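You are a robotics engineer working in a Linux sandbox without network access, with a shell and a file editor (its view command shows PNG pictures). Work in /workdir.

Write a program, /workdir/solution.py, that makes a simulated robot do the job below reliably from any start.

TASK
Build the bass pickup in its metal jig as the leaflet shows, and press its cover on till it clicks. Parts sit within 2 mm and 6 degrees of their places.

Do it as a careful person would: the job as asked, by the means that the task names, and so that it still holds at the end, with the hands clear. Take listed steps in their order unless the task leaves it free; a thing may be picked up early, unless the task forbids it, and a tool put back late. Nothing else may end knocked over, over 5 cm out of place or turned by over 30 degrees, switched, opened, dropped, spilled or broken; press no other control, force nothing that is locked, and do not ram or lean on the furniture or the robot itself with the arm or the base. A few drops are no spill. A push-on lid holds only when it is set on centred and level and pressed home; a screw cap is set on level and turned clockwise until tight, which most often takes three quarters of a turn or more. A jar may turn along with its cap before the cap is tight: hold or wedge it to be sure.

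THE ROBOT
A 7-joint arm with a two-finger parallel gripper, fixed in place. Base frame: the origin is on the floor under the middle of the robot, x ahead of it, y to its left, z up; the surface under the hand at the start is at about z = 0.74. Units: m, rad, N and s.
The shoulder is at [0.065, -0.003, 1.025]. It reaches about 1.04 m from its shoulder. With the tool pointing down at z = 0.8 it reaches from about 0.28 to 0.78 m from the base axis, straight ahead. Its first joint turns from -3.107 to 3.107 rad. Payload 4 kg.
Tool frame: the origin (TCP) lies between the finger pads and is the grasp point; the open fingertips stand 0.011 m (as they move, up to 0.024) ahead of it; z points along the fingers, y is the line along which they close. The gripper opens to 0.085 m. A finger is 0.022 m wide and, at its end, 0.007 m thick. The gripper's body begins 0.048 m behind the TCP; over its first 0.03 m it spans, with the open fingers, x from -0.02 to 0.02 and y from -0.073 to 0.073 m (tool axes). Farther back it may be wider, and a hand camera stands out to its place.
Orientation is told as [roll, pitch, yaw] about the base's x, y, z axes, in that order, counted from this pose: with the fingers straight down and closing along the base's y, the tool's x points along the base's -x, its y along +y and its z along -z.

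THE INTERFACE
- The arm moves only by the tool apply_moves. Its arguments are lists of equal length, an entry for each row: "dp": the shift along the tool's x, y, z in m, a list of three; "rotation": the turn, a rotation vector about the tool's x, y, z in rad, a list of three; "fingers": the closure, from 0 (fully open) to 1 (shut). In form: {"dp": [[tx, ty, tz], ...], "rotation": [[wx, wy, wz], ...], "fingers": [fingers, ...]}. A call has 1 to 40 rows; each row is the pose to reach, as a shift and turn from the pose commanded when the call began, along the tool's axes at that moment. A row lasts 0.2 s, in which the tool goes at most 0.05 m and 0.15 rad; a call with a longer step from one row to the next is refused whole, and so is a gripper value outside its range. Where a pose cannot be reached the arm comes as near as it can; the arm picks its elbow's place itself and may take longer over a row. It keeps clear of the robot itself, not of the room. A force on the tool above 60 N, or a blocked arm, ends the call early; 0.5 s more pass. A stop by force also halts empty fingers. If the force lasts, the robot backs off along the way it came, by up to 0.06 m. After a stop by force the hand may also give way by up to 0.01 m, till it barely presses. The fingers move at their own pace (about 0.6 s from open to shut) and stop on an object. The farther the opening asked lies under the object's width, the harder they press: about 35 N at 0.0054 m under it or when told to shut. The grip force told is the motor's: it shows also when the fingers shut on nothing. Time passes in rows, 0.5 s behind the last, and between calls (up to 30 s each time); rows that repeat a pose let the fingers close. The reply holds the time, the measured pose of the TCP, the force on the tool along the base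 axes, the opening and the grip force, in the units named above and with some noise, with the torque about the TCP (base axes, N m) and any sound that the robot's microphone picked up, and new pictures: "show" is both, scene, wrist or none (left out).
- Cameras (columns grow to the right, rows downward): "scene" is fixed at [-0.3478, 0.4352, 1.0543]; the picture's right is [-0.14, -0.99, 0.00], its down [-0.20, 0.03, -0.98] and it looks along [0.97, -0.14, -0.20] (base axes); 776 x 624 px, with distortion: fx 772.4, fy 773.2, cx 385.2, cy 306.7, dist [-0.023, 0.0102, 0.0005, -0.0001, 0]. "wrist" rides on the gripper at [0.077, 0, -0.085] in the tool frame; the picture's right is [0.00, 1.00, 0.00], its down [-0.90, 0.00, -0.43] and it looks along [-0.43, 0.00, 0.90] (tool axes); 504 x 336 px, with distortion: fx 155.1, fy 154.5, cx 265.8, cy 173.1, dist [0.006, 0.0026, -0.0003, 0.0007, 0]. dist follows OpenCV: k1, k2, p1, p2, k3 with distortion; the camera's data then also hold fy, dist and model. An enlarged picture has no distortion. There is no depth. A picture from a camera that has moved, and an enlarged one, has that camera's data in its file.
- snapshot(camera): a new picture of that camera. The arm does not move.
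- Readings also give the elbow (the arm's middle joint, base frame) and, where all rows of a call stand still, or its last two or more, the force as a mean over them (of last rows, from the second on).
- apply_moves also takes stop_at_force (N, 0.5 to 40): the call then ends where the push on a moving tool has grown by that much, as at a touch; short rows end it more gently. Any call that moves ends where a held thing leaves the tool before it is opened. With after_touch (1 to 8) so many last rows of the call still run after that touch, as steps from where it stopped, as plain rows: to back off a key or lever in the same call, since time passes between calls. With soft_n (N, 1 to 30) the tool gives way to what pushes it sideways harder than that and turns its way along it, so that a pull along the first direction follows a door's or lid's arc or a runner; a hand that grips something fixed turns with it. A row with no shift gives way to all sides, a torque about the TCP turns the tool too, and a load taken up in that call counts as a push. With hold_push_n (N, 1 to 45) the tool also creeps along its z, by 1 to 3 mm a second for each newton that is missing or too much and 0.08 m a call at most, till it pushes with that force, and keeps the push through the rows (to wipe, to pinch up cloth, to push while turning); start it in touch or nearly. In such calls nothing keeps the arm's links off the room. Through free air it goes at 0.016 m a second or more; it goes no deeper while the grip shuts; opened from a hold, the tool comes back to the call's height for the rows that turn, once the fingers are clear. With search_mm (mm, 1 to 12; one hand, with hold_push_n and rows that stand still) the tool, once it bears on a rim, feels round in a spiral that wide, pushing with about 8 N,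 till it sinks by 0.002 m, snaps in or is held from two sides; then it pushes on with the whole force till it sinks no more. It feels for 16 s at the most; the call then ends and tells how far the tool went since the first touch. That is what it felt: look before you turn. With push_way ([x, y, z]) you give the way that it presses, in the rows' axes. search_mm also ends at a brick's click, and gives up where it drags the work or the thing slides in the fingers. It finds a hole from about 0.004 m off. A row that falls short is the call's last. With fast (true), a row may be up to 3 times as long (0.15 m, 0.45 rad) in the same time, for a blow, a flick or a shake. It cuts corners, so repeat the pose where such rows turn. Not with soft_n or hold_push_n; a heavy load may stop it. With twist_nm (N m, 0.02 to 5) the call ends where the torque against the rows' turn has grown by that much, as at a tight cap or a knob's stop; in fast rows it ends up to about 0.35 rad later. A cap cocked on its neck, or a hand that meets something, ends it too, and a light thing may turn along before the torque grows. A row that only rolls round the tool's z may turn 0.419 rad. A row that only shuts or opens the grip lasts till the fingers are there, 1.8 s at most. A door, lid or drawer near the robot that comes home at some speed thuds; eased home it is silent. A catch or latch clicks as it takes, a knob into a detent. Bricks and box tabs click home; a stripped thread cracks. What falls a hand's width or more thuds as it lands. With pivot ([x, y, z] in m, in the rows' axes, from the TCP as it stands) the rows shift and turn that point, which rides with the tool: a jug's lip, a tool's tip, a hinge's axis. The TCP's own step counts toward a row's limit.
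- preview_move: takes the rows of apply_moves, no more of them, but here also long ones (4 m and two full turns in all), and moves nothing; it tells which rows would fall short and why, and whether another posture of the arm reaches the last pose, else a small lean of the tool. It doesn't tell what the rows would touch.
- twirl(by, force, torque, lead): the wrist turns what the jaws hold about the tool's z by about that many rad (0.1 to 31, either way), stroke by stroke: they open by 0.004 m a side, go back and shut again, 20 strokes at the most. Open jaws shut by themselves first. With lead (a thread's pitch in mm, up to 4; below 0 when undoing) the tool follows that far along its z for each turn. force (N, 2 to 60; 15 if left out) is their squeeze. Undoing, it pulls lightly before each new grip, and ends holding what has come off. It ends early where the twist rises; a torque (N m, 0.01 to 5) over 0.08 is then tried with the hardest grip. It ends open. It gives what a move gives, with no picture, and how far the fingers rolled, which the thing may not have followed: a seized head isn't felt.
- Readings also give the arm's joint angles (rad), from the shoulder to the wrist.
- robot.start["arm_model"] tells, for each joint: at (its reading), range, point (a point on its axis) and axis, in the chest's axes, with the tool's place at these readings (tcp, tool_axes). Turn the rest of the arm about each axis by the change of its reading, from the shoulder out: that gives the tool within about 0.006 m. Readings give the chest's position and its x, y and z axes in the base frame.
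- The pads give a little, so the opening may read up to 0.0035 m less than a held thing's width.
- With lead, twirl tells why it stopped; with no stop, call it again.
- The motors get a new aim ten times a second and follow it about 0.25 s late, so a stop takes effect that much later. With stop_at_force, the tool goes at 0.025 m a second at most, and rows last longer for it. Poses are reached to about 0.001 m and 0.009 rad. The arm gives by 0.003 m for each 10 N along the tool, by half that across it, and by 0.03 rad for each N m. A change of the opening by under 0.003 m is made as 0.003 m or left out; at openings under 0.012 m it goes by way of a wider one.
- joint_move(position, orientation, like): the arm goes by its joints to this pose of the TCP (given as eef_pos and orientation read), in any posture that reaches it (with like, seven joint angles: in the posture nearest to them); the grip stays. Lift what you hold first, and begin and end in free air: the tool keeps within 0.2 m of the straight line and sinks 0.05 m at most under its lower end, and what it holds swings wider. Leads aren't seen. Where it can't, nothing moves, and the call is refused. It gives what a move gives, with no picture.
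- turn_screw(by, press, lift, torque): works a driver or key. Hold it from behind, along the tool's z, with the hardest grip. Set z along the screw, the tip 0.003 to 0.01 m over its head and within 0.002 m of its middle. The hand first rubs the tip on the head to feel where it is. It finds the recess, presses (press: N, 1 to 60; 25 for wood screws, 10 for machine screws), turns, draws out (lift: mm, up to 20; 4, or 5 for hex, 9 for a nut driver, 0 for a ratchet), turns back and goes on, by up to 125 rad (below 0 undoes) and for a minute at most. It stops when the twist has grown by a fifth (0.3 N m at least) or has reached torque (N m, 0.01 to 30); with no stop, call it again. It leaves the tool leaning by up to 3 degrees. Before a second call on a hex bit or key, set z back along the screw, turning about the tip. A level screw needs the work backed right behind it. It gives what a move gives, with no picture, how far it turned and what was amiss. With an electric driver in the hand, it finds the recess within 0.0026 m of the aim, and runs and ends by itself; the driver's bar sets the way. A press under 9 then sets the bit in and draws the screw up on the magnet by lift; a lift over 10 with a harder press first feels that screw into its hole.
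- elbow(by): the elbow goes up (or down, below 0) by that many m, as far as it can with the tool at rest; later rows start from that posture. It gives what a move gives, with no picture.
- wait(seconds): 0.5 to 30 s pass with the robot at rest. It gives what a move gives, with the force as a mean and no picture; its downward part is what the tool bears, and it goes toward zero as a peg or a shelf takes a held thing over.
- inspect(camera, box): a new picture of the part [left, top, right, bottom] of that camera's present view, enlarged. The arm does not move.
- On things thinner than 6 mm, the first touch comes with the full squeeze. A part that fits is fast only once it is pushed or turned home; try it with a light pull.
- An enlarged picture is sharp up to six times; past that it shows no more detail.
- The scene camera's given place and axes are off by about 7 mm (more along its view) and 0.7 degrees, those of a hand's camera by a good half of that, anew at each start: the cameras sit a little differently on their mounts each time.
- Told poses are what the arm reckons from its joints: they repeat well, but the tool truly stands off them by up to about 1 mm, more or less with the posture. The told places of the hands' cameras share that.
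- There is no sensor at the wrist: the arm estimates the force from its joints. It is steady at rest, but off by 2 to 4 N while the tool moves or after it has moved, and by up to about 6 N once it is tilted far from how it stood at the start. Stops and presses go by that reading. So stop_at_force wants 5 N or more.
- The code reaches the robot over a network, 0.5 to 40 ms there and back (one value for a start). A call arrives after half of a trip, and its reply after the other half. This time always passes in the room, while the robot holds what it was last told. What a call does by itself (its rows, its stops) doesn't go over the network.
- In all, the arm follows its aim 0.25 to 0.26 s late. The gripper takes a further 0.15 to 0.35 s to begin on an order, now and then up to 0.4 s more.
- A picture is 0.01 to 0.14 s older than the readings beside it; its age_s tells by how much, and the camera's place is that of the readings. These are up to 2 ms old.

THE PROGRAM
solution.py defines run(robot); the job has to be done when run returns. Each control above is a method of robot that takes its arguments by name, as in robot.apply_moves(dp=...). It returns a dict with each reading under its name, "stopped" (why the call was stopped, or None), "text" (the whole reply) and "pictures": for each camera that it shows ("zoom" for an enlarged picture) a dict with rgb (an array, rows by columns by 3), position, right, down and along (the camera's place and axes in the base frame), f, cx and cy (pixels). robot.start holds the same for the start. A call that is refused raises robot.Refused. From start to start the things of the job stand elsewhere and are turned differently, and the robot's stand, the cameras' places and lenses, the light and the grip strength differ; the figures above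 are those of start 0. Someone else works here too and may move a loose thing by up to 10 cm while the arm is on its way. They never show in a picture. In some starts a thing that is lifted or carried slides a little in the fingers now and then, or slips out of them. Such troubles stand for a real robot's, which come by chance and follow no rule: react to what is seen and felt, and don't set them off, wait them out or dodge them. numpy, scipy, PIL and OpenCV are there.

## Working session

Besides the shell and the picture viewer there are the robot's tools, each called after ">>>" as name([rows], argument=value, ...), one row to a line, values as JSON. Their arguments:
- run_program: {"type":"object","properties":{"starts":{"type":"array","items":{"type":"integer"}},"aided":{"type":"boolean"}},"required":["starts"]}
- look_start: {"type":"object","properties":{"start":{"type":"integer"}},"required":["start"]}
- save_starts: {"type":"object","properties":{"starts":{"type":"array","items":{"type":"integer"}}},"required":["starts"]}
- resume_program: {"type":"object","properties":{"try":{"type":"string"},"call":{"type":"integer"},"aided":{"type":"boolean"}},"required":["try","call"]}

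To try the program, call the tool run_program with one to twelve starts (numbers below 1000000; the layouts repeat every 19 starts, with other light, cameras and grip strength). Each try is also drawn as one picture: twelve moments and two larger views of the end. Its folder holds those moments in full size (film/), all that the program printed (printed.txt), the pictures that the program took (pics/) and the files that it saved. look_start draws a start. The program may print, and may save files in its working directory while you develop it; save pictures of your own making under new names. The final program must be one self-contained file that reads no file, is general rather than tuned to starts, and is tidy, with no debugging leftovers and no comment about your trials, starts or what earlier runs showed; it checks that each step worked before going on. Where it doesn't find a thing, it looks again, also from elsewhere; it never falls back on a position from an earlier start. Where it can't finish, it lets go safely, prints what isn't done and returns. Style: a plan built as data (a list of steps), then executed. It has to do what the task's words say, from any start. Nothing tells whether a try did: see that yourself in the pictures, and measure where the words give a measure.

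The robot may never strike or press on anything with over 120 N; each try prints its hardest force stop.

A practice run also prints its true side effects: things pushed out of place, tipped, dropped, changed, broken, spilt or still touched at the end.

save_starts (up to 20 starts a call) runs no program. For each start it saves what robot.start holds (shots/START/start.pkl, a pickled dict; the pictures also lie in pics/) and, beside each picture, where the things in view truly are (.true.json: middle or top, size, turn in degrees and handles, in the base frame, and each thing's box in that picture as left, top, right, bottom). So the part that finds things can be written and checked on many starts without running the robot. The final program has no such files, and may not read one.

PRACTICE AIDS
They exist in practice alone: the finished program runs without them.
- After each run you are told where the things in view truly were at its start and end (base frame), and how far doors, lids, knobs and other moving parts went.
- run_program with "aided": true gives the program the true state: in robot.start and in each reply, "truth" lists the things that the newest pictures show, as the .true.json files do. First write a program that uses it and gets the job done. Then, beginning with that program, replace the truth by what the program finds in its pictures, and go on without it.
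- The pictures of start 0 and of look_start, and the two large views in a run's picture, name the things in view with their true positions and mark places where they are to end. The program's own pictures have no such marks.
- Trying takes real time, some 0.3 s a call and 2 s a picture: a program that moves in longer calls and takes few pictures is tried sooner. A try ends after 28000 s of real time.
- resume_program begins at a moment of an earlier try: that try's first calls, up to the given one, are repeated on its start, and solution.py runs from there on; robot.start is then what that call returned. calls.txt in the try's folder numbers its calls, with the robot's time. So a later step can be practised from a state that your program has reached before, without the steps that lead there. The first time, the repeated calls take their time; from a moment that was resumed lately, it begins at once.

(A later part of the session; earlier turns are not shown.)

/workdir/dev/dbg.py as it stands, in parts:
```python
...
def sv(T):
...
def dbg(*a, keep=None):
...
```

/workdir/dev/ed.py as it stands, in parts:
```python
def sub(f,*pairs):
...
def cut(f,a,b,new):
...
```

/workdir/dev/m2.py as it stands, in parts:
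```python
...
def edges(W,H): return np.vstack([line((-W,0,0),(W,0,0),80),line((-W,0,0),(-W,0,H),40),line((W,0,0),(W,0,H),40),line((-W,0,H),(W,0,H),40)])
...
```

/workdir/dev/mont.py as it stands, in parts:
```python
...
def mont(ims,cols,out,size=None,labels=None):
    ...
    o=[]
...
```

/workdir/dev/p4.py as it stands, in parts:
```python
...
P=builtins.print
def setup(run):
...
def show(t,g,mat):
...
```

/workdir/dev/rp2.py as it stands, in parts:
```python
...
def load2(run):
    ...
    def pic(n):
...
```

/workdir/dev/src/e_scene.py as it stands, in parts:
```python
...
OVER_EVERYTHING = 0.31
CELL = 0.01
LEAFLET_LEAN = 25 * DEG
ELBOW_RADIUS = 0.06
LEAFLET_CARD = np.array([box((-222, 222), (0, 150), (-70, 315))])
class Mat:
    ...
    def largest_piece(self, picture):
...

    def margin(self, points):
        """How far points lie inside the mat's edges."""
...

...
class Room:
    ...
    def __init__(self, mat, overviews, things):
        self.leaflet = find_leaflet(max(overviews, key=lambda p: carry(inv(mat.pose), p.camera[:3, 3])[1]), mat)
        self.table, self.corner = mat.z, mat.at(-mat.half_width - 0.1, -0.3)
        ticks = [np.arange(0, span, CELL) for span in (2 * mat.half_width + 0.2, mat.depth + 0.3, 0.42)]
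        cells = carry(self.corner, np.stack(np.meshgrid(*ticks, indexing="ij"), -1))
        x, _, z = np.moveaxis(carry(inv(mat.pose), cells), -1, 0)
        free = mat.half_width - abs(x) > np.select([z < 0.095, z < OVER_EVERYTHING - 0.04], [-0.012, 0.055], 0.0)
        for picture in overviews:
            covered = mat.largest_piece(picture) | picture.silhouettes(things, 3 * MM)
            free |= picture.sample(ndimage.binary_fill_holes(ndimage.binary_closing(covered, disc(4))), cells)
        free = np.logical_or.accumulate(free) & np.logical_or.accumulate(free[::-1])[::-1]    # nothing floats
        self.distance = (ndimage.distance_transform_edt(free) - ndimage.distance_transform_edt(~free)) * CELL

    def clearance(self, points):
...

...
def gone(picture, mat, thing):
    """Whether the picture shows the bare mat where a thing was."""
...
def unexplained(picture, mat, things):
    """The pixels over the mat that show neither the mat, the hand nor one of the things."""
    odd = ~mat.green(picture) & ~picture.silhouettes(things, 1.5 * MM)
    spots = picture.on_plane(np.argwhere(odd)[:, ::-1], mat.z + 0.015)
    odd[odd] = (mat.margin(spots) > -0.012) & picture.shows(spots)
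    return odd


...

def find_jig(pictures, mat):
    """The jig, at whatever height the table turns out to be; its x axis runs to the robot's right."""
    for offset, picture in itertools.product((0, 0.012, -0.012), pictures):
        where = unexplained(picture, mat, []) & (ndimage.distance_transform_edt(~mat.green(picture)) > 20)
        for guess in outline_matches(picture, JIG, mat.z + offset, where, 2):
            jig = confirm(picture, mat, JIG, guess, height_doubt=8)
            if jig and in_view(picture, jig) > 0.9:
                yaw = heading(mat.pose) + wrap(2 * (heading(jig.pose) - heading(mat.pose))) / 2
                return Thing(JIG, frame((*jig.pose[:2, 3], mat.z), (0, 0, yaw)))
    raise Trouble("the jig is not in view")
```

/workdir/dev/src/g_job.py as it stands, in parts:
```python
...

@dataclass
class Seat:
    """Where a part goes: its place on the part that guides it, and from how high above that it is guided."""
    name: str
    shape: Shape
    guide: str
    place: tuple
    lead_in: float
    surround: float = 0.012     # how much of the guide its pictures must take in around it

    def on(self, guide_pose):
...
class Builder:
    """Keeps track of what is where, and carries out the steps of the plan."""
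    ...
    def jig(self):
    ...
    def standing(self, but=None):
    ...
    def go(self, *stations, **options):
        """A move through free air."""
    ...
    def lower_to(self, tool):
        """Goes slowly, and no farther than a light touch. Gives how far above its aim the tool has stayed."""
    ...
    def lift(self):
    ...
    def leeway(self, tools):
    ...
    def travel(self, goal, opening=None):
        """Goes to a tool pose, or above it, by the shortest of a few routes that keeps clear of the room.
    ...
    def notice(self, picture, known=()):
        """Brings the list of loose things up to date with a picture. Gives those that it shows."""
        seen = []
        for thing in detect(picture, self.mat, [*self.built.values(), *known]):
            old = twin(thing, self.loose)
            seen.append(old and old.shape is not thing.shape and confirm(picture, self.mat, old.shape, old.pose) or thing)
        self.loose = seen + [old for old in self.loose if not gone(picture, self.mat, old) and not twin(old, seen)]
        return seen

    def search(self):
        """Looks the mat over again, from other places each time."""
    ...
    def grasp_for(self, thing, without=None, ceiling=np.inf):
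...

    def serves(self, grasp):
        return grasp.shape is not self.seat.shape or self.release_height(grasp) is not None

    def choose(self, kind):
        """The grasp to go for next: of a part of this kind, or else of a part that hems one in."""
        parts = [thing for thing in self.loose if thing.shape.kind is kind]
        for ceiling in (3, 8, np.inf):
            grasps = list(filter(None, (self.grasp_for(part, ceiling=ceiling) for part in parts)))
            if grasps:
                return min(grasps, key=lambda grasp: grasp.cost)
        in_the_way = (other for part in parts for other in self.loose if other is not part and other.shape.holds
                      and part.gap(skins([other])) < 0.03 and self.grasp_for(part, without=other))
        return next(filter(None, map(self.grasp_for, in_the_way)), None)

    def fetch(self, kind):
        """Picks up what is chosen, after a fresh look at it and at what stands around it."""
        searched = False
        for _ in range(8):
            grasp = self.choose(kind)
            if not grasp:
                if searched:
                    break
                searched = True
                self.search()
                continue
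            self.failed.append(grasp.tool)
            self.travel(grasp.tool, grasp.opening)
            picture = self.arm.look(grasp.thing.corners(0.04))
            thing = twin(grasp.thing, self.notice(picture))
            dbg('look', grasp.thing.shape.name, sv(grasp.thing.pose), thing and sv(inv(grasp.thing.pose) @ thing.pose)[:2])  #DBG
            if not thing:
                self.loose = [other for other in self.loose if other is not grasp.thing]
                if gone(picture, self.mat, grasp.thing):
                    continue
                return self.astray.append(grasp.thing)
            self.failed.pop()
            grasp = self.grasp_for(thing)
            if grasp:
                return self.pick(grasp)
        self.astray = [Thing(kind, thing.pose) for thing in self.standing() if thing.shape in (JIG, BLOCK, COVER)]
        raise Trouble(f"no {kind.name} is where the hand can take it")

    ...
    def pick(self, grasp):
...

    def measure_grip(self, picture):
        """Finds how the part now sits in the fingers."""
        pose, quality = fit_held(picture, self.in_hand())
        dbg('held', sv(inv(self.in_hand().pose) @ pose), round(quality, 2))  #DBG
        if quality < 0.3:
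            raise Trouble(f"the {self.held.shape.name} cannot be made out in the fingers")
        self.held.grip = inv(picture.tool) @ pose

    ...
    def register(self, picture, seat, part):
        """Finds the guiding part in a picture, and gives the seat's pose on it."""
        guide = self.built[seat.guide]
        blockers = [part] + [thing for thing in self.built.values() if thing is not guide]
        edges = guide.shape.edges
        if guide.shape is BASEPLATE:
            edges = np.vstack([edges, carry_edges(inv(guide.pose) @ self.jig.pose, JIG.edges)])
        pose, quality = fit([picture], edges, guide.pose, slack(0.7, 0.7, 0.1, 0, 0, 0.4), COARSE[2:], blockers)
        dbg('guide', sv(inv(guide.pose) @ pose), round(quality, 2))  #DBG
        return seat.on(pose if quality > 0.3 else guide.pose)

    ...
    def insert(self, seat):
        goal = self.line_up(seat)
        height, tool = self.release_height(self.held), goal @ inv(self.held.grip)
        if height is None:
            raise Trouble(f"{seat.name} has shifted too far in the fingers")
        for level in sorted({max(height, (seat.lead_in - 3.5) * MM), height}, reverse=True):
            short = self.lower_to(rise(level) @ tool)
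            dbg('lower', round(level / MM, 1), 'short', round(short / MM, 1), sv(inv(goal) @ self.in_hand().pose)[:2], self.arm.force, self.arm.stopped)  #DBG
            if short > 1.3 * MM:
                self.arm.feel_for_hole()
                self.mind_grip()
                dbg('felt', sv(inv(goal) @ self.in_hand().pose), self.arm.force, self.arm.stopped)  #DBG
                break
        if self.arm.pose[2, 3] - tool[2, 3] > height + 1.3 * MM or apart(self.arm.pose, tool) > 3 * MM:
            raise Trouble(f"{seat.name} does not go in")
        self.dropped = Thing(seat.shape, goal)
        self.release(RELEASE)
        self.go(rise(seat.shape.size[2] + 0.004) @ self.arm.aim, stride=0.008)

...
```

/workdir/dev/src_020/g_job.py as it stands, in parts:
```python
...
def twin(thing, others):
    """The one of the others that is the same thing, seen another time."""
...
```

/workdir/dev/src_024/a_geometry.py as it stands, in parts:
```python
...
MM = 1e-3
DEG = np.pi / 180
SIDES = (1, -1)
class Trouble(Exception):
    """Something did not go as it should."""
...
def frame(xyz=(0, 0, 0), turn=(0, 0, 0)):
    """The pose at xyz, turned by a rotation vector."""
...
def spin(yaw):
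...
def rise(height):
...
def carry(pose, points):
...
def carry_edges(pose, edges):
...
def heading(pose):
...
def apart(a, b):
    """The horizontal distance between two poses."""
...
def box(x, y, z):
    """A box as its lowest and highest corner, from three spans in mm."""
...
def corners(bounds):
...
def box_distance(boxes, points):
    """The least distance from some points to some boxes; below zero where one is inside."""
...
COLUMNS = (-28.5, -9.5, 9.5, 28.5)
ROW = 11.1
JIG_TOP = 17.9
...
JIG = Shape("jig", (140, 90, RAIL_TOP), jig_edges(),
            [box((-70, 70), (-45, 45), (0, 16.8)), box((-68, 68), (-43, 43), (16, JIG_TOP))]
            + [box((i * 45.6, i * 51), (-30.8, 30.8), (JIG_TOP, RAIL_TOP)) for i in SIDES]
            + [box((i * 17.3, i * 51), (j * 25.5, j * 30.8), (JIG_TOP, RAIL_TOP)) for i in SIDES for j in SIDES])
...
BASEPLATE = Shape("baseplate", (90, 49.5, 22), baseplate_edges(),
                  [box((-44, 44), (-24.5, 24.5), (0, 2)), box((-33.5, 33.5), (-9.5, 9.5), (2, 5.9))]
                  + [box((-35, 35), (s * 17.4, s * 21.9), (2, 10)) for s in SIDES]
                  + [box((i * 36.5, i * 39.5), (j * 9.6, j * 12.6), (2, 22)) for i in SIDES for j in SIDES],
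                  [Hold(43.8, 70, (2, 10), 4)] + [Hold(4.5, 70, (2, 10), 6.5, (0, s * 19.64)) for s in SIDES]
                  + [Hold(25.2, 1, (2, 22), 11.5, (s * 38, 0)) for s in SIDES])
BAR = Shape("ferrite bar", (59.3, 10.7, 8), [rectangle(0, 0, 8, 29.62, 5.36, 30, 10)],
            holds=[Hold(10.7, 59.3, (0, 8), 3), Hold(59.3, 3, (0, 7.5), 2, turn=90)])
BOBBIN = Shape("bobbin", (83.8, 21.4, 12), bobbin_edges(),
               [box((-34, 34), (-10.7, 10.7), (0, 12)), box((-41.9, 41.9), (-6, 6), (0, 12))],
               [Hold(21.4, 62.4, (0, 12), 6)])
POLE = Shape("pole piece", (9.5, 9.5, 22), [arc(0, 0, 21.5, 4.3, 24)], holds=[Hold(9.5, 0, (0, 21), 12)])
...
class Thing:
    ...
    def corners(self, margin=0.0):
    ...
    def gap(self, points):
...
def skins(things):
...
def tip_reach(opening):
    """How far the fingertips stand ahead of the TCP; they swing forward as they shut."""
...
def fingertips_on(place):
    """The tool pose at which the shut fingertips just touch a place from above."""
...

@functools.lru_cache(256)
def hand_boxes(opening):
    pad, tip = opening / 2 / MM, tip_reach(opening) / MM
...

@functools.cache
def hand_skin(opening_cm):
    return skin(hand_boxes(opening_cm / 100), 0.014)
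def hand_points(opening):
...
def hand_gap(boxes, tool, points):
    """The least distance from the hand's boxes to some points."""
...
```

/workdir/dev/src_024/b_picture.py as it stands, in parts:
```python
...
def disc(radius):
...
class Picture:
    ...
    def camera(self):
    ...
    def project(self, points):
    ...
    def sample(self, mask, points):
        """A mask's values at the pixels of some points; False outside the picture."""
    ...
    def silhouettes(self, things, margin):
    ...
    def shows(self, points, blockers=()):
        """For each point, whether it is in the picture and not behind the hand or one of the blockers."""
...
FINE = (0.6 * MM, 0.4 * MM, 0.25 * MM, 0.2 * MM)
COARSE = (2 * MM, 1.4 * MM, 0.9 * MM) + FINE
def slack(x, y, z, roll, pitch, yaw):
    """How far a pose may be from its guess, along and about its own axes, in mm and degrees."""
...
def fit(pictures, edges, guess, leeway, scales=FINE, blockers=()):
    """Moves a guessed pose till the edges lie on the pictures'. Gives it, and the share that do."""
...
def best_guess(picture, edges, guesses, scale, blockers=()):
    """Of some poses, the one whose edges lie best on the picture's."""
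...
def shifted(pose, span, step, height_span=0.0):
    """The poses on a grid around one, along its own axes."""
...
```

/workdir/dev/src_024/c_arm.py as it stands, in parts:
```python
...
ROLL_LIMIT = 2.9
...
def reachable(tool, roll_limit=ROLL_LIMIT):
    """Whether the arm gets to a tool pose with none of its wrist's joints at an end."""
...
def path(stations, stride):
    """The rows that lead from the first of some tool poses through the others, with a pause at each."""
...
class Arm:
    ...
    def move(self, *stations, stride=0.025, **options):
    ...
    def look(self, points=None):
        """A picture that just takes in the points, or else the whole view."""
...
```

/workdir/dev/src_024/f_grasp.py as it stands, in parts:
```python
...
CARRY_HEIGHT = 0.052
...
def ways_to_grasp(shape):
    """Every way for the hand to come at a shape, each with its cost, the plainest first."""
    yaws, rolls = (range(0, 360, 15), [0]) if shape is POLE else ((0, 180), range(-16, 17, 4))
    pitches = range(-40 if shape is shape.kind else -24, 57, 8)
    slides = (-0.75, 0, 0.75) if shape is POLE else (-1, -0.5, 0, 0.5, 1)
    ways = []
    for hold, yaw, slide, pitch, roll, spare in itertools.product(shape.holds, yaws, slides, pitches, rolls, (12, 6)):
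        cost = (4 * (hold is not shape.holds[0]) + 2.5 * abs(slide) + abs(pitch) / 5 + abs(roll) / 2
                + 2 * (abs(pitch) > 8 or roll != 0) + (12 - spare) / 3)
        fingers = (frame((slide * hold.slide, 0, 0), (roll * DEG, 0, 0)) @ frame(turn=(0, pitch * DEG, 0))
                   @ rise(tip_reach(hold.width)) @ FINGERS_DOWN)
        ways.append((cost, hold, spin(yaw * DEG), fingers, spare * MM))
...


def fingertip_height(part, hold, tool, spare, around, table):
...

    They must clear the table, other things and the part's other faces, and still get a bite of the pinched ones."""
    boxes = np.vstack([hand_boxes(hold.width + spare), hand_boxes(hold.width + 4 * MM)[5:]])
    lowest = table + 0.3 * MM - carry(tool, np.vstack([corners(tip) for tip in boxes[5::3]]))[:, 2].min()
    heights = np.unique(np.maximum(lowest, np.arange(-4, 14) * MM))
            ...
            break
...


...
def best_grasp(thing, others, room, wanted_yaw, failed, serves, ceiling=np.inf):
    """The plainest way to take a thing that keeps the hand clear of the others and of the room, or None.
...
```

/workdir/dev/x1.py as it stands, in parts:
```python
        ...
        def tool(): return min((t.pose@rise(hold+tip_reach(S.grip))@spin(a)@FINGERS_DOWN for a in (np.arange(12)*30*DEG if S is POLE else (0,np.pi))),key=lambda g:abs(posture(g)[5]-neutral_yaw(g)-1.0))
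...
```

```bash
cd /workdir; cat > dev/v4.py <<'E'
from p4 import *
sys.path.insert(0,'/workdir/dev')
from mont import *
ims=[];lab=[]
for a in sys.argv[1:]:
    run,ns,row=a.split(':'); D,pic,mat,jig,over=load2(run); s=1 if row=='r' else -1
    for n in ns.split(','):
        p=pic(int(n)); g=jig.pose@frame(np.array([0,s*ROW,JIG_TOP+10.6])*MM)
        pole=Thing(POLE,frame(carry(p.tool,(0,0,.0365)))) if p.opening<.0105 else None
        hx=carry(inv(g),p.tool[:3,3])[0]
        bl=[Thing(POLE,g@frame((x*MM,0,-7.5*MM))) for x in COLUMNS if x*MM>hx+.005]+([pole] if pole else [])
        a1,q1=fit([p],BOBBIN.edges,g,slack(.7,.7,.1,0,0,.4),COARSE[2:],bl)
        g2=best_guess(p,BOBBIN.edges,shifted(g,1.5*MM,.5*MM),.3*MM,bl)
        a2,q2=fit([p],BOBBIN.edges,g2,slack(.7,.7,.1,0,0,.4),COARSE[2:],bl)
        a3,q3=fit([p],BOBBIN.edges,g2,slack(.7,.7,.7,0,0,.4),COARSE[2:],bl)
        P(run,n,*[f'{sv(inv(g)@x)[[0,1,2,5]]} {q:.2f}' for x,q in ((a1,q1),(a2,q2),(a3,q3))])
        im=p.rgb[...,::-1].copy(); e=BOBBIN.edges[p.shows(carry(a2,BOBBIN.edges[:,:3]),bl)]
        for u in p.project(carry(a2,e[:,:3])): cv2.circle(im,np.rint(u).astype(int),1,(0,0,255),-1)
        ims.append(im); lab.append(f'{run} {n}')
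mont(ims,3,'/workdir/v/a.png',(504,336),lab)
E
python3 dev/v4.py 024_start21:78,82,83:f 024_start20:55,57,58:r
```

```text
024_start21 78 [ 0.01  1.16  0.   -0.09] 0.78 [ 0.56  1.22  0.01 -0.04] 0.83 [ 0.47  1.23  0.22 -0.02] 0.83
024_start21 82 [-0.33  1.26  0.   -0.22] 0.72 [-0.49  1.41  0.    0.  ] 0.73 [-0.5   1.41  0.25  0.01] 0.74
024_start21 83 [-0.57  1.09 -0.   -0.19] 0.74 [-0.69  1.18 -0.   -0.03] 0.75 [-0.68  1.18 -0.01 -0.03] 0.75
024_start20 55 [-0.23  0.82 -0.   -0.15] 0.67 [-0.25  1.01 -0.   -0.  ] 0.72 [-0.21  1.01 -0.1  -0.  ] 0.72
024_start20 57 [ 0.62 -0.51  0.01  0.09] 0.65 [ 0.65 -0.59  0.    0.01] 0.72 [ 0.61 -0.6   0.08  0.02] 0.72
024_start20 58 [ 0.81 -0.59  0.01  0.1 ] 0.61 [ 0.85 -0.67 -0.    0.03] 0.76 [ 0.88 -0.68 -0.05  0.03] 0.76
```

View /workdir/v/a.png

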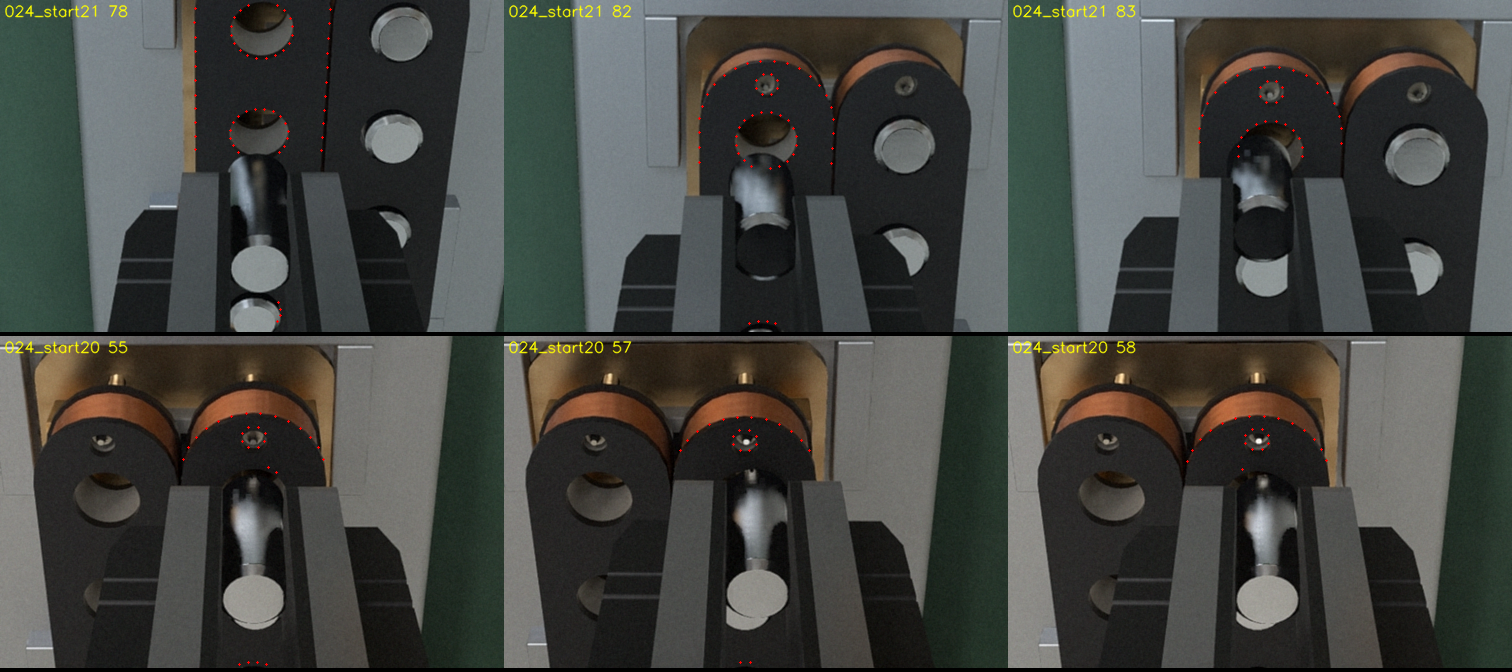

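```bash
cd /workdir; python3 - <<'E'
import sys; sys.path.insert(0,'dev')
from ed import *
cut('g_job.py',"        edges = guide.shape.edges\n","        dbg('guide'","""        landmarks = guide.shape.edges
        if guide.shape is BASEPLATE:
            landmarks = np.vstack([landmarks, carry_edges(inv(guide.pose) @ self.jig.pose, JIG.edges)])
        guess = best_guess(picture, landmarks, shifted(guide.pose, 2.5 * MM, 0.5 * MM), 0.3 * MM, blockers)
        pose, quality = fit([picture], guide.shape.edges, guess, slack(0.7, 0.7, 0.1, 0, 0, 0.4), FINE, blockers)
""")
sub('g_job.py',"apart(self.arm.pose, tool) > 3 * MM","apart(self.arm.pose, tool) > 4 * MM")
cut('a_geometry.py',"@functools.lru_cache(256)\ndef hand_boxes","@functools.cache\ndef hand_skin",'''def finger_boxes(opening):
    """Both fingers in steps, from the fingertips back to the knuckles."""
    pad, tip = opening / 2 / MM, tip_reach(opening) / MM
    knuckle = 63 + pad / 4
    steps = ((11, pad + 7, tip - 6, tip), (11, pad + 13, tip - 38, tip - 6), (20, pad + 31, tip - 62, tip - 38),
             (20, (pad + 33 + knuckle) / 2, tip - 78, tip - 62), (20, knuckle, -110, tip - 78))
    return np.array([box((-x, x), (s * pad, s * y), z) for x, y, *z in steps for s in SIDES])


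@functools.lru_cache(256)
def hand_boxes(opening):
    """The fingers, the palm, the wrist and the camera."""
    return np.vstack([finger_boxes(opening),
                      [box((-20, 20), (-40, 40), (-110, -48)), box((-38, 38), (-38, 38), (-110, -68)),
                       box((-46, 46), (-46, 46), (-300, -110)),
                       box((-58, 100), (-17, 17), (-115, -72)), box((0, 80), (-46, 46), (-160, -135))]])


''')
sub('f_grasp.py',"hand_boxes(hold.width + 4 * MM)[5:]])","finger_boxes(hold.width + 4 * MM)[:4]])",
"""    lowest = table + 0.3 * MM - carry(tool, np.vstack([corners(tip) for tip in boxes[5::3]]))[:, 2].min()""",
"""    lowest = table + 0.3 * MM - carry(tool, np.vstack([corners(tip) for tip in (*boxes[:2], *boxes[-4:-2])]))[:, 2].min()""",
"range(-16, 17, 4))","range(-20, 21, 4))",
"""@functools.cache
def ways_to_grasp""",'''@dataclass
class Push:
    thing: Thing
    tool: np.ndarray        # the tool's pose as the push begins
    shift: np.ndarray
    opening: float = 0.0


@functools.cache
def ways_to_grasp''')
open('dev/src/f_grasp.py','a').write('''

def pushes(thing, others, room):
    """The ways, the plainest first, in which the shut fingers can slide a thing over the mat."""
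    around, own = skins(others), skins([thing])
    for length, lean, bearing, yaw in itertools.product((0.04, 0.07), (0, 15, 30), (90, -90, 0, 180), (180, 90, -90, 0)):
        way = thing.pose @ spin(bearing * DEG)
        tool = fingertips_on(way @ rise(1.5 * MM + 0.012 * np.sin(lean * DEG)) @ frame(turn=(0, lean * DEG, 0)) @ spin(yaw * DEG))
        behind = (frame(-back * way[:3, 0]) @ tool for back in np.arange(0.01, 0.1, MM))
        tool = next(tool for tool in behind if hand_gap(hand_boxes(0), tool, own) > 3 * MM)
        shifts = [frame(share * length * way[:3, 0]) for share in np.linspace(0, 1, 6)]
        tools = [shift @ tool for shift in shifts] + [rise(CARRY_HEIGHT) @ tool, rise(CARRY_HEIGHT) @ shifts[-1] @ tool]
        if (all(reachable(tool, ROLL_LIMIT - 0.15) and room.leeway(tool, hand_points(0)) > MM
                and hand_gap(hand_boxes(0), tool, around) > 4 * MM for tool in tools)
                and all(Thing(thing.shape, shift @ thing.pose).gap(around) > 5 * MM for shift in shifts[1:])):
            yield Push(thing, tool, shifts[-1])
''')
sub('g_job.py','''    def serves(self, grasp):''','''    def push_for(self, thing):
        """A push that brings a thing to where it can be taken, or None. Poles would topple or roll."""
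        others = self.standing(but=thing)
        for push in pushes(thing, others, self.room) if thing.shape.kind is not POLE else ():
            moved = Thing(thing.shape, push.shift @ thing.pose)
            if (self.mat.margin(moved.middle) > 0.05 and not any(np.allclose(push.tool, tool, atol=0.01) for tool in self.failed)
                    and best_grasp(moved, others, self.room, heading(self.jig.pose), [], self.serves, 15)):
                return push
        return None

    def serves(self, grasp):''',
'''"""The grasp to go for next: of a part of this kind, or else of a part that hems one in."""''',
'''"""What to go for next: a grasp of a part of this kind, or else of one that hems it in, or else a push."""''',
"        return next(filter(None, map(self.grasp_for, in_the_way)), None)",
"        return next(filter(None, itertools.chain(map(self.grasp_for, in_the_way), map(self.push_for, parts))), None)")
cut('g_job.py',"            grasp = self.choose(kind)\n","        self.astray = [Thing(kind","""            choice = self.choose(kind)
            if not choice:
                if searched:
                    break
                searched = True
                self.search()
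                continue
            self.failed.append(choice.tool)
            self.travel(choice.tool, choice.opening)
            picture = self.arm.look(choice.thing.corners(0.04))
            thing = twin(choice.thing, self.notice(picture))
            dbg('look', choice.thing.shape.name, sv(choice.thing.pose), thing and sv(inv(choice.thing.pose) @ thing.pose)[:2])  #DBG
            if not thing:
                self.loose = [other for other in self.loose if other is not choice.thing]
                if gone(picture, self.mat, choice.thing):
                    continue
                return self.astray.append(choice.thing)
            self.failed.pop()
            if grasp := self.grasp_for(thing):
                return self.pick(grasp)
            if push := self.push_for(thing):
                self.slide(push)
""")
sub('g_job.py','''    def measure_grip(self, picture):''','''    def slide(self, push):
        dbg('push', sv(inv(push.thing.pose) @ push.tool), sv(push.shift)[:2])  #DBG
        self.failed.append(push.tool)
        self.travel(push.tool, push.opening)
        if self.lower_to(push.tool) > 2 * MM:
            raise Trouble(f"the fingers met something beside the {push.thing.shape.name}")
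        self.arm.move(push.shift @ push.tool, stride=0.004, stop_at_force=10)
        push.thing.pose = frame((*(self.arm.pose - push.tool)[:2, 3], 0)) @ push.thing.pose
        self.go(frame(-4 * MM * push.shift[:3, 3] / norm(push.shift[:3, 3])) @ self.arm.pose, stride=0.004)
        self.lift()

    def measure_grip(self, picture):''')
E
dev/build.sh; cat > dev/v5.py <<'E'
from p4 import *
sys.path.insert(0,'/workdir/dev')
from mont import *
for run in ('024_start35','024_start36'):
  D,pic,mat,jig,over,T,room=setup(run); b=min((t for t in T if t.shape is BOBBIN),key=lambda t:carry(inv(mat.pose),t.middle)[0]); oth=[t for t in T+[jig] if t is not b]
  t0=time.time(); P(show(b,best_grasp(b,oth,room,0,[],lambda g:True),mat),time.time()-t0); t0=time.time()
  for p in list(pushes(b,oth,room))[:3]: P(' ',sv(inv(b.pose)@p.tool),sv(inv(mat.pose)@p.shift@mat.pose)[:2],show(b,best_grasp(Thing(BOBBIN,p.shift@b.pose),oth,room,0,[],lambda g:True,15),mat))
  P(time.time()-t0)
ims=[]
for i,l in enumerate(D['log'][:0]): pass
D,pic,mat,jig,over=load2('024_start36'); p=over[2]; im=cv2.resize(p.rgb[...,::-1],None,fx=2,fy=2)
for b in finger_boxes(p.opening): cv2.polylines(im,[cv2.convexHull(np.rint(2*p.project(carry(p.tool,corners(b)))).astype(np.int32))],True,(0,0,255))
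cv2.imwrite('/workdir/v/a.png',im[300:])
E
python3 dev/v5.py
```

```text
NONE 21.24198317527771
4.01116418838501
NONE 18.29458785057068
3.0947024822235107
```

View /workdir/v/a.png

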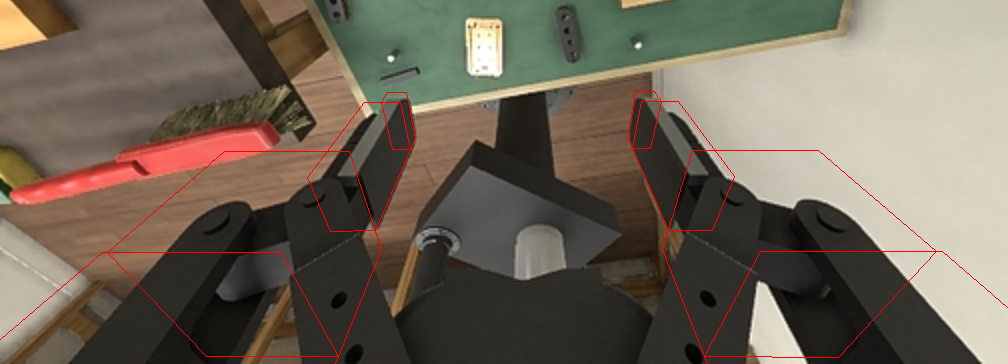

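```bash
cd /workdir; python3 dev/p8.py 024_start36 | head -5; cat > dev/v6.py <<'E'
from p4 import *
for run in ('024_start35','024_start36'):
  D,pic,mat,jig,over,T,room=setup(run); thing=min((t for t in T if t.shape is BOBBIN),key=lambda t:carry(inv(mat.pose),t.middle)[0]); others=[t for t in T+[jig] if t is not thing]
  around, own = skins(others), skins([thing])
  for length, lean, bearing, yaw in itertools.product((0.04,), (0, 15, 30), (-90,), (180, 90)):
        way = thing.pose @ spin(bearing * DEG)
        tool = fingertips_on(way @ rise(1.5 * MM + 0.012 * np.sin(lean * DEG)) @ frame(turn=(0, lean * DEG, 0)) @ spin(yaw * DEG))
        behind = (frame(-back * way[:3, 0]) @ tool for back in np.arange(0.01, 0.1, MM))
        tool = next(tool for tool in behind if hand_gap(hand_boxes(0), tool, own) > 3 * MM)
        shifts = [frame(share * length * way[:3, 0]) for share in np.linspace(0, 1, 6)]
        tools = [shift @ tool for shift in shifts] + [rise(CARRY_HEIGHT) @ tool, rise(CARRY_HEIGHT) @ shifts[-1] @ tool]
        P(lean,yaw,carry(inv(mat.pose),carry(tool,(0,0,.024)))*1e3,all(reachable(t, ROLL_LIMIT - 0.15) for t in tools),[round(1e3*room.leeway(t, hand_points(0))) for t in tools[::6]],round(1e3*min(hand_gap(hand_boxes(0), t, around) for t in tools)),round(1e3*min(Thing(thing.shape, s @ thing.pose).gap(around) for s in shifts)))
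E
python3 dev/v6.py
```

```text
[-310.84  194.27    0.36   -0.      0.     77.09] 0.343109708321249
Counter({'room': 1420, 'reach': 916, ('tips', 0.0214): 524})
[ -3.91 156.48] 17.7 22 [-346.56  225.67  104.88]
[ -4.   152.13] 18.1 29 [-346.61  226.86  106.56]
[ -5.04 108.59] 18.4 35 [-347.13  227.89  104.98]
0 180 [-329.52  107.02    1.63] True [-64, -64] 59 -5
0 90 [-331.45  107.54    1.63] True [-81, -85] 16 -5
15 180 [-332.36  107.79    4.73] True [-45, -46] 13 -5
15 90 [-334.28  108.32    4.73] True [-62, -69] 11 -5
30 180 [-334.23  108.3     7.6 ] True [-29, -37] 8 -5
30 90 [-336.16  108.83    7.6 ] True [-42, -53] 3 -5
0 180 [-335.21  199.86    2.09] True [-59, -59] 1000 44
0 90 [-337.16  200.3     2.09] True [-67, -69] 1000 44
15 180 [-338.08  200.51    5.19] True [-35, -36] 149 44
15 90 [-340.03  200.96    5.19] False [-42, -48] 187 44
30 180 [-339.97  200.95    8.06] True [-3, -8] 39 44
30 90 [-341.92  201.39    8.06] False [-24, -26] 75 44
```

```bash
cd /workdir; python3 - <<'E'
import sys; sys.path.insert(0,'dev')
from ed import *
cut('e_scene.py',"        cells = carry(self.corner","        free = np.logical_or.accumulate",'''        cells = carry(inv(mat.pose) @ self.corner, np.stack(np.meshgrid(*ticks, indexing="ij"), -1))
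        x, _, z = np.moveaxis(cells, -1, 0)
        inside = mat.half_width - abs(x)
        free = inside > np.select([z < 0.095, z < OVER_EVERYTHING - 0.04], [-RIM, 0.055], 0.0)
        for picture in overviews:
            eye = carry(inv(mat.pose), picture.camera[:3, 3])
            behind = eye + (cells - eye) * eye[2] / np.maximum(eye[2] - cells[..., 2:], CELL)
            # Seen from above an edge of the mat, whatever hangs over the rim also hides that edge.
            by_edge = (abs(x - eye[0]) < 0.07) & (inside > -RIM) & (z < 0.2)
            behind[by_edge, 0] = np.clip(behind[by_edge, 0], 0.006 - mat.half_width, mat.half_width - 0.006)
            covered = mat.largest_piece(picture) | picture.silhouettes(things, 3 * MM)
            free |= picture.sample(ndimage.binary_fill_holes(ndimage.binary_closing(covered, disc(4))), carry(mat.pose, behind))
''')
sub('e_scene.py',"CELL = 0.01\n","CELL = 0.01\nRIM = 0.012\n","(mat.margin(spots) > -0.012)","(mat.margin(spots) > -RIM)")
sub('f_grasp.py',"(0, 15, 30), (90","(0, 20, 30, 40), (90")
E
dev/build.sh; cat > dev/v5.py <<'E'
from p4 import *
for run in ('024_start35','024_start36','024_start32'):
  D,pic,mat,jig,over,T,room=setup(run); b=min((t for t in T if t.shape in (BOBBIN,BASEPLATE)),key=lambda t:carry(inv(mat.pose),t.middle)[0]); oth=[t for t in T+[jig] if t is not b]
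  P([carry(inv(mat.pose),t.middle)*1e3 for t in T if t.shape.kind is BAR])
  t0=time.time(); P(show(b,best_grasp(b,oth,room,0,[],lambda g:True),mat),time.time()-t0); t0=time.time()
  for p in list(pushes(b,oth,room))[:2]: P(' ',sv(inv(b.pose)@p.tool),sv(inv(mat.pose)@p.shift@mat.pose)[:2],show(b,best_grasp(Thing(b.shape,p.shift@b.pose),oth,room,0,[],lambda g:True,15),mat))
  for s in (-1,1):
   for z in (.12,.16,.22): P(s,z,''.join('%4d'%int(1e3*max([x for x in np.arange(.2,.45,.002) if room.clearance(carry(mat.pose,[(s*x,y,z)]))>0])) for y in np.arange(-.04,.42,.03)))
E
python3 dev/v5.py
```

```text
[array([-241.02,  223.19,    1.91]), array([-178.92,   64.86,    2.05])]
c20.7 sl27 yaw-147 w21+12 reach0.685 sq0 17.69681978225708
-1 0.12  284 284 284 284 314 324 354 354 354 354 354 354 354 354 354 354
-1 0.16  284 284 284 284 354 334 354 354 354 354 354 354 354 354 354 354
-1 0.22  284 284 284 284 284 324 334 334 334 334 334 334 334 334 334 334
1 0.12  286 286 286 286 356 356 356 356 356 356 356 356 356 356 356 356
1 0.16  286 286 286 286 356 356 356 356 356 356 356 356 356 356 356 356
1 0.22  286 286 286 286 286 306 306 306 306 306 306 306 306 316 316 306
[array([-275.84,   54.88,    2.17])]
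c18.9 sl16 yaw-148 w21+12 reach0.566 sq0 16.678422927856445
  [   0.     17.88   28.49 -110.4   110.4    29.58] [38.99 -8.93] c3.9 sl0 yaw-148 w21+12 reach0.569 sq1
  [   0.     16.42   27.78 -104.09  104.09   37.89] [38.99 -8.93] c3.9 sl0 yaw-148 w21+12 reach0.569 sq1
-1 0.12  284 284 284 284 314 334 354 354 354 354 354 354 354 354 354 354
-1 0.16  284 284 284 284 324 324 354 354 354 354 354 354 354 354 354 354
-1 0.22  284 284 284 284 284 334 334 344 344 344 344 344 344 344 344 344
1 0.12  288 288 288 288 348 348 348 348 348 348 348 348 348 348 348 348
1 0.16  288 288 288 288 348 348 348 348 348 348 348 348 348 348 348 348
1 0.22  288 288 288 288 288 308 308 308 308 308 308 308 308 308 308 308
[array([-135.35,   74.58,    1.98])]
c18.5 sl18 yaw-144 w4+12 reach0.713 sq0 9.430173635482788
-1 0.12  354 354 354 354 334 334 354 354 354 354 354 334 354 354 354 354
-1 0.16  354 354 354 334 324 354 354 354 354 354 354 354 354 354 354 354
-1 0.22  334 334 334 334 284 334 334 344 344 344 344 344 344 344 344 344
1 0.12  288 288 288 288 348 348 348 348 348 348 348 348 348 348 348 348
1 0.16  288 288 288 288 348 348 348 348 348 348 348 348 348 348 348 348
1 0.22  288 288 288 288 288 318 318 318 318 318 318 318 318 318 318 318
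```

```bash
cd /workdir; python3 - <<'E'
import sys; sys.path.insert(0,'dev')
from ed import *
sub('g_job.py',"""        self.loose = seen + [old for old in self.loose if not gone(picture, self.mat, old) and not twin(old, seen)]
        return seen
""","""        things = seen + [old for old in self.loose if not gone(picture, self.mat, old) and not twin(old, seen)]
        self.loose = [thing for thing in things if not piece_of(thing, things)]
        return [thing for thing in seen if thing in self.loose]
""")
sub('e_scene.py',"def find_jig(",'''def piece_of(thing, others):
    """Whether a thing lies within a wider one, and so is only a piece of that. A pole may stand in a hole."""
    return thing.shape is not POLE and any(other.shape.size[1] > thing.shape.size[1] + 5 * MM and
                                           box_distance(other.shape.bounds[None], carry(inv(other.pose), [thing.middle])) < 0
                                           for other in others)


def find_jig(''')
E
cat > dev/x_push.py <<'E'

# ---- practice only: every large part is pushed once before it is taken
_gf = Builder.grasp_for; _sl = Builder.slide; _PUSHED = set()
def _forced(self, thing, without=None, ceiling=np.inf):
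    if thing.shape.kind is not POLE and thing.shape is self.seat.shape and self.seat.name not in _PUSHED and not self.held and self.push_for(thing): return None
    return _gf(self, thing, without, ceiling)
def _slide(self, push):
    _PUSHED.add(self.seat.name); _sl(self, push)
Builder.grasp_for = _forced; Builder.slide = _slide
E
dev/build.sh dev/x_push.py
```

```text
(no output)
```

>>> run_program(starts=[35,36,22], aided=true)

```text
start 35: the program ran to its end; ended at 909 s after 422 calls; force stops 0; side effects: none; picture: runs/025_start35/film.png
truly, at the start (base frame, m): brass baseplate middle [0.338, 0.609, 0.751], turned 15.0 degrees; grey ferrite bar middle [0.271, 0.471, 0.744], turned 26.0 degrees; wound bobbin middle [0.206, 0.586, 0.746], turned -150.0 degrees; wound bobbin middle [0.362, 0.329, 0.746], turned -121.0 degrees; steel pole piece middle [0.559, 0.593, 0.751], turned 7.0 degrees; steel pole piece middle [0.218, 0.536, 0.751], turned 170.0 degrees; steel pole piece middle [0.678, 0.331, 0.751], turned 6.0 degrees; steel pole piece middle [0.464, 0.409, 0.751], turned 25.0 degrees; steel pole piece middle [0.645, 0.358, 0.751], turned 57.0 degrees; steel pole piece middle [0.556, 0.545, 0.751], turned -143.0 degrees; steel pole piece middle [0.649, 0.5, 0.751], turned 65.0 degrees; steel pole piece middle [0.383, 0.422, 0.751], turned -62.0 degrees; cream bass pickup cover middle [0.604, 0.465, 0.751], turned -36.0 degrees; pole block middle [0.536, 0.359, 0.748], turned -45.0 degrees
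truly, at the end (base frame, m): brass baseplate middle [0.469, 0.512, 0.769], turned 135.0 degrees; wound bobbin middle [0.461, 0.504, 0.775], turned -45.0 degrees; wound bobbin middle [0.477, 0.52, 0.775], turned -45.0 degrees; steel pole piece middle [0.467, 0.498, 0.772], turned 23.0 degrees; steel pole piece middle [0.441, 0.524, 0.772], turned -61.0 degrees; steel pole piece middle [0.497, 0.5, 0.772], turned -3.0 degrees; steel pole piece middle [0.483, 0.513, 0.772], turned 38.0 degrees; steel pole piece middle [0.47, 0.527, 0.772], turned 58.0 degrees; steel pole piece middle [0.481, 0.484, 0.772], turned -115.0 degrees; steel pole piece middle [0.454, 0.511, 0.772], turned 59.0 degrees; steel pole piece middle [0.457, 0.54, 0.772], turned -62.0 degrees; cream bass pickup cover middle [0.469, 0.512, 0.772], turned -45.0 degrees; pole block middle [0.536, 0.359, 0.748], turned -45.0 degrees; bass pickup leaflet middle [0.666, 0.675, 0.873], turned -47.0 degrees
The pickup is built and its cover has clicked.

start 36: the program ran to its end; ended at 877 s after 441 calls; force stops 0; side effects: none; picture: runs/025_start36/film.png
truly, at the start (base frame, m): brass baseplate middle [0.375, 0.309, 0.751], turned -148.0 degrees; grey ferrite bar middle [0.266, 0.391, 0.744], turned -38.0 degrees; wound bobbin middle [0.456, 0.223, 0.746], turned 48.0 degrees; wound bobbin middle [0.34, 0.514, 0.746], turned -148.0 degrees; steel pole piece middle [0.49, 0.308, 0.751], turned 144.0 degrees; steel pole piece middle [0.3, 0.413, 0.751], turned 58.0 degrees; steel pole piece middle [0.61, 0.312, 0.751], turned 92.0 degrees; steel pole piece middle [0.654, 0.373, 0.751], turned 23.0 degrees; steel pole piece middle [0.669, 0.181, 0.751], turned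 48.0 degrees; steel pole piece middle [0.617, 0.375, 0.751], turned -175.0 degrees; steel pole piece middle [0.5, 0.14, 0.751], turned 60.0 degrees; steel pole piece middle [0.747, 0.2, 0.751], turned -68.0 degrees; cream bass pickup cover middle [0.7, 0.101, 0.751], turned -124.0 degrees; pole block middle [0.607, 0.218, 0.748], turned -45.0 degrees; hand brush middle [0.156, 0.558, 0.889], turned -43.0 degrees
truly, at the end (base frame, m): brass baseplate middle [0.539, 0.37, 0.769], turned -45.0 degrees; wound bobbin middle [0.547, 0.378, 0.775], turned 135.0 degrees; wound bobbin middle [0.532, 0.363, 0.775], turned -45.0 degrees; steel pole piece middle [0.568, 0.358, 0.772], turned 148.0 degrees; steel pole piece middle [0.512, 0.383, 0.772], turned -168.0 degrees; steel pole piece middle [0.554, 0.371, 0.772], turned 91.0 degrees; steel pole piece middle [0.552, 0.342, 0.772], turned 20.0 degrees; steel pole piece middle [0.527, 0.398, 0.772], turned 41.0 degrees; steel pole piece middle [0.525, 0.369, 0.772], turned -86.0 degrees; steel pole piece middle [0.541, 0.385, 0.772], turned 60.0 degrees; steel pole piece middle [0.539, 0.356, 0.772], turned -60.0 degrees; cream bass pickup cover middle [0.539, 0.37, 0.772], turned -45.0 degrees; pole block middle [0.607, 0.218, 0.748], turned -45.0 degrees
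Trying to press the cover till it clicks: the cover has not clicked.
The pickup is built and its cover has clicked.

start 22: the program ran to its end; ended at 892 s after 450 calls; force stops 0; side effects: none; picture: runs/025_start22/film.png
truly, at the start (base frame, m): brass baseplate middle [0.458, 0.582, 0.751], turned -32.0 degrees; grey ferrite bar middle [0.591, 0.433, 0.744], turned -63.0 degrees; wound bobbin middle [0.38, 0.41, 0.746], turned 137.0 degrees; wound bobbin middle [0.315, 0.369, 0.746], turned -175.0 degrees; steel pole piece middle [0.639, 0.357, 0.751], turned -1.0 degrees; steel pole piece middle [0.255, 0.387, 0.751], turned 172.0 degrees; steel pole piece middle [0.468, 0.33, 0.751], turned -116.0 degrees; steel pole piece middle [0.457, 0.262, 0.751], turned -176.0 degrees; steel pole piece middle [0.425, 0.3, 0.751], turned 101.0 degrees; steel pole piece middle [0.473, 0.296, 0.751], turned -147.0 degrees; steel pole piece middle [0.415, 0.344, 0.751], turned -74.0 degrees; cream bass pickup cover middle [0.703, 0.316, 0.751], turned -18.0 degrees; pole block middle [0.571, 0.253, 0.748], turned -45.0 degrees
truly, at the end (base frame, m): brass baseplate middle [0.463, 0.339, 0.751], turned -45.0 degrees; wound bobbin middle [0.455, 0.331, 0.757], turned 135.0 degrees; wound bobbin middle [0.47, 0.347, 0.757], turned 135.0 degrees; steel pole piece middle [0.434, 0.351, 0.754], turned 90.0 degrees; steel pole piece middle [0.477, 0.34, 0.754], turned -118.0 degrees; steel pole piece middle [0.49, 0.327, 0.754], turned -146.0 degrees; steel pole piece middle [0.45, 0.367, 0.754], turned 93.0 degrees; steel pole piece middle [0.463, 0.353, 0.754], turned -138.0 degrees; steel pole piece middle [0.475, 0.311, 0.754],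 turned -90.0 degrees; cream bass pickup cover middle [0.418, 0.332, 0.762], turned -55.0 degrees; pole block middle [0.571, 0.253, 0.748], turned -45.0 degrees
Trying to set in the cover: no cover is where the hand can take it.
Trying to set in the cover: the cover left the fingers.
Trying to set in the cover: the cover does not go in.
Trying to set in the cover: the cover does not go in.
Trying to set in the cover: the cover does not go in.
Trying to set in the cover: the cover does not go in.
Trying to set in the cover: the cover does not go in.
Trying to set in the cover: the cover does not go in.
Not done: set in the cover; press the cover till it clicks; take the hand away.
```

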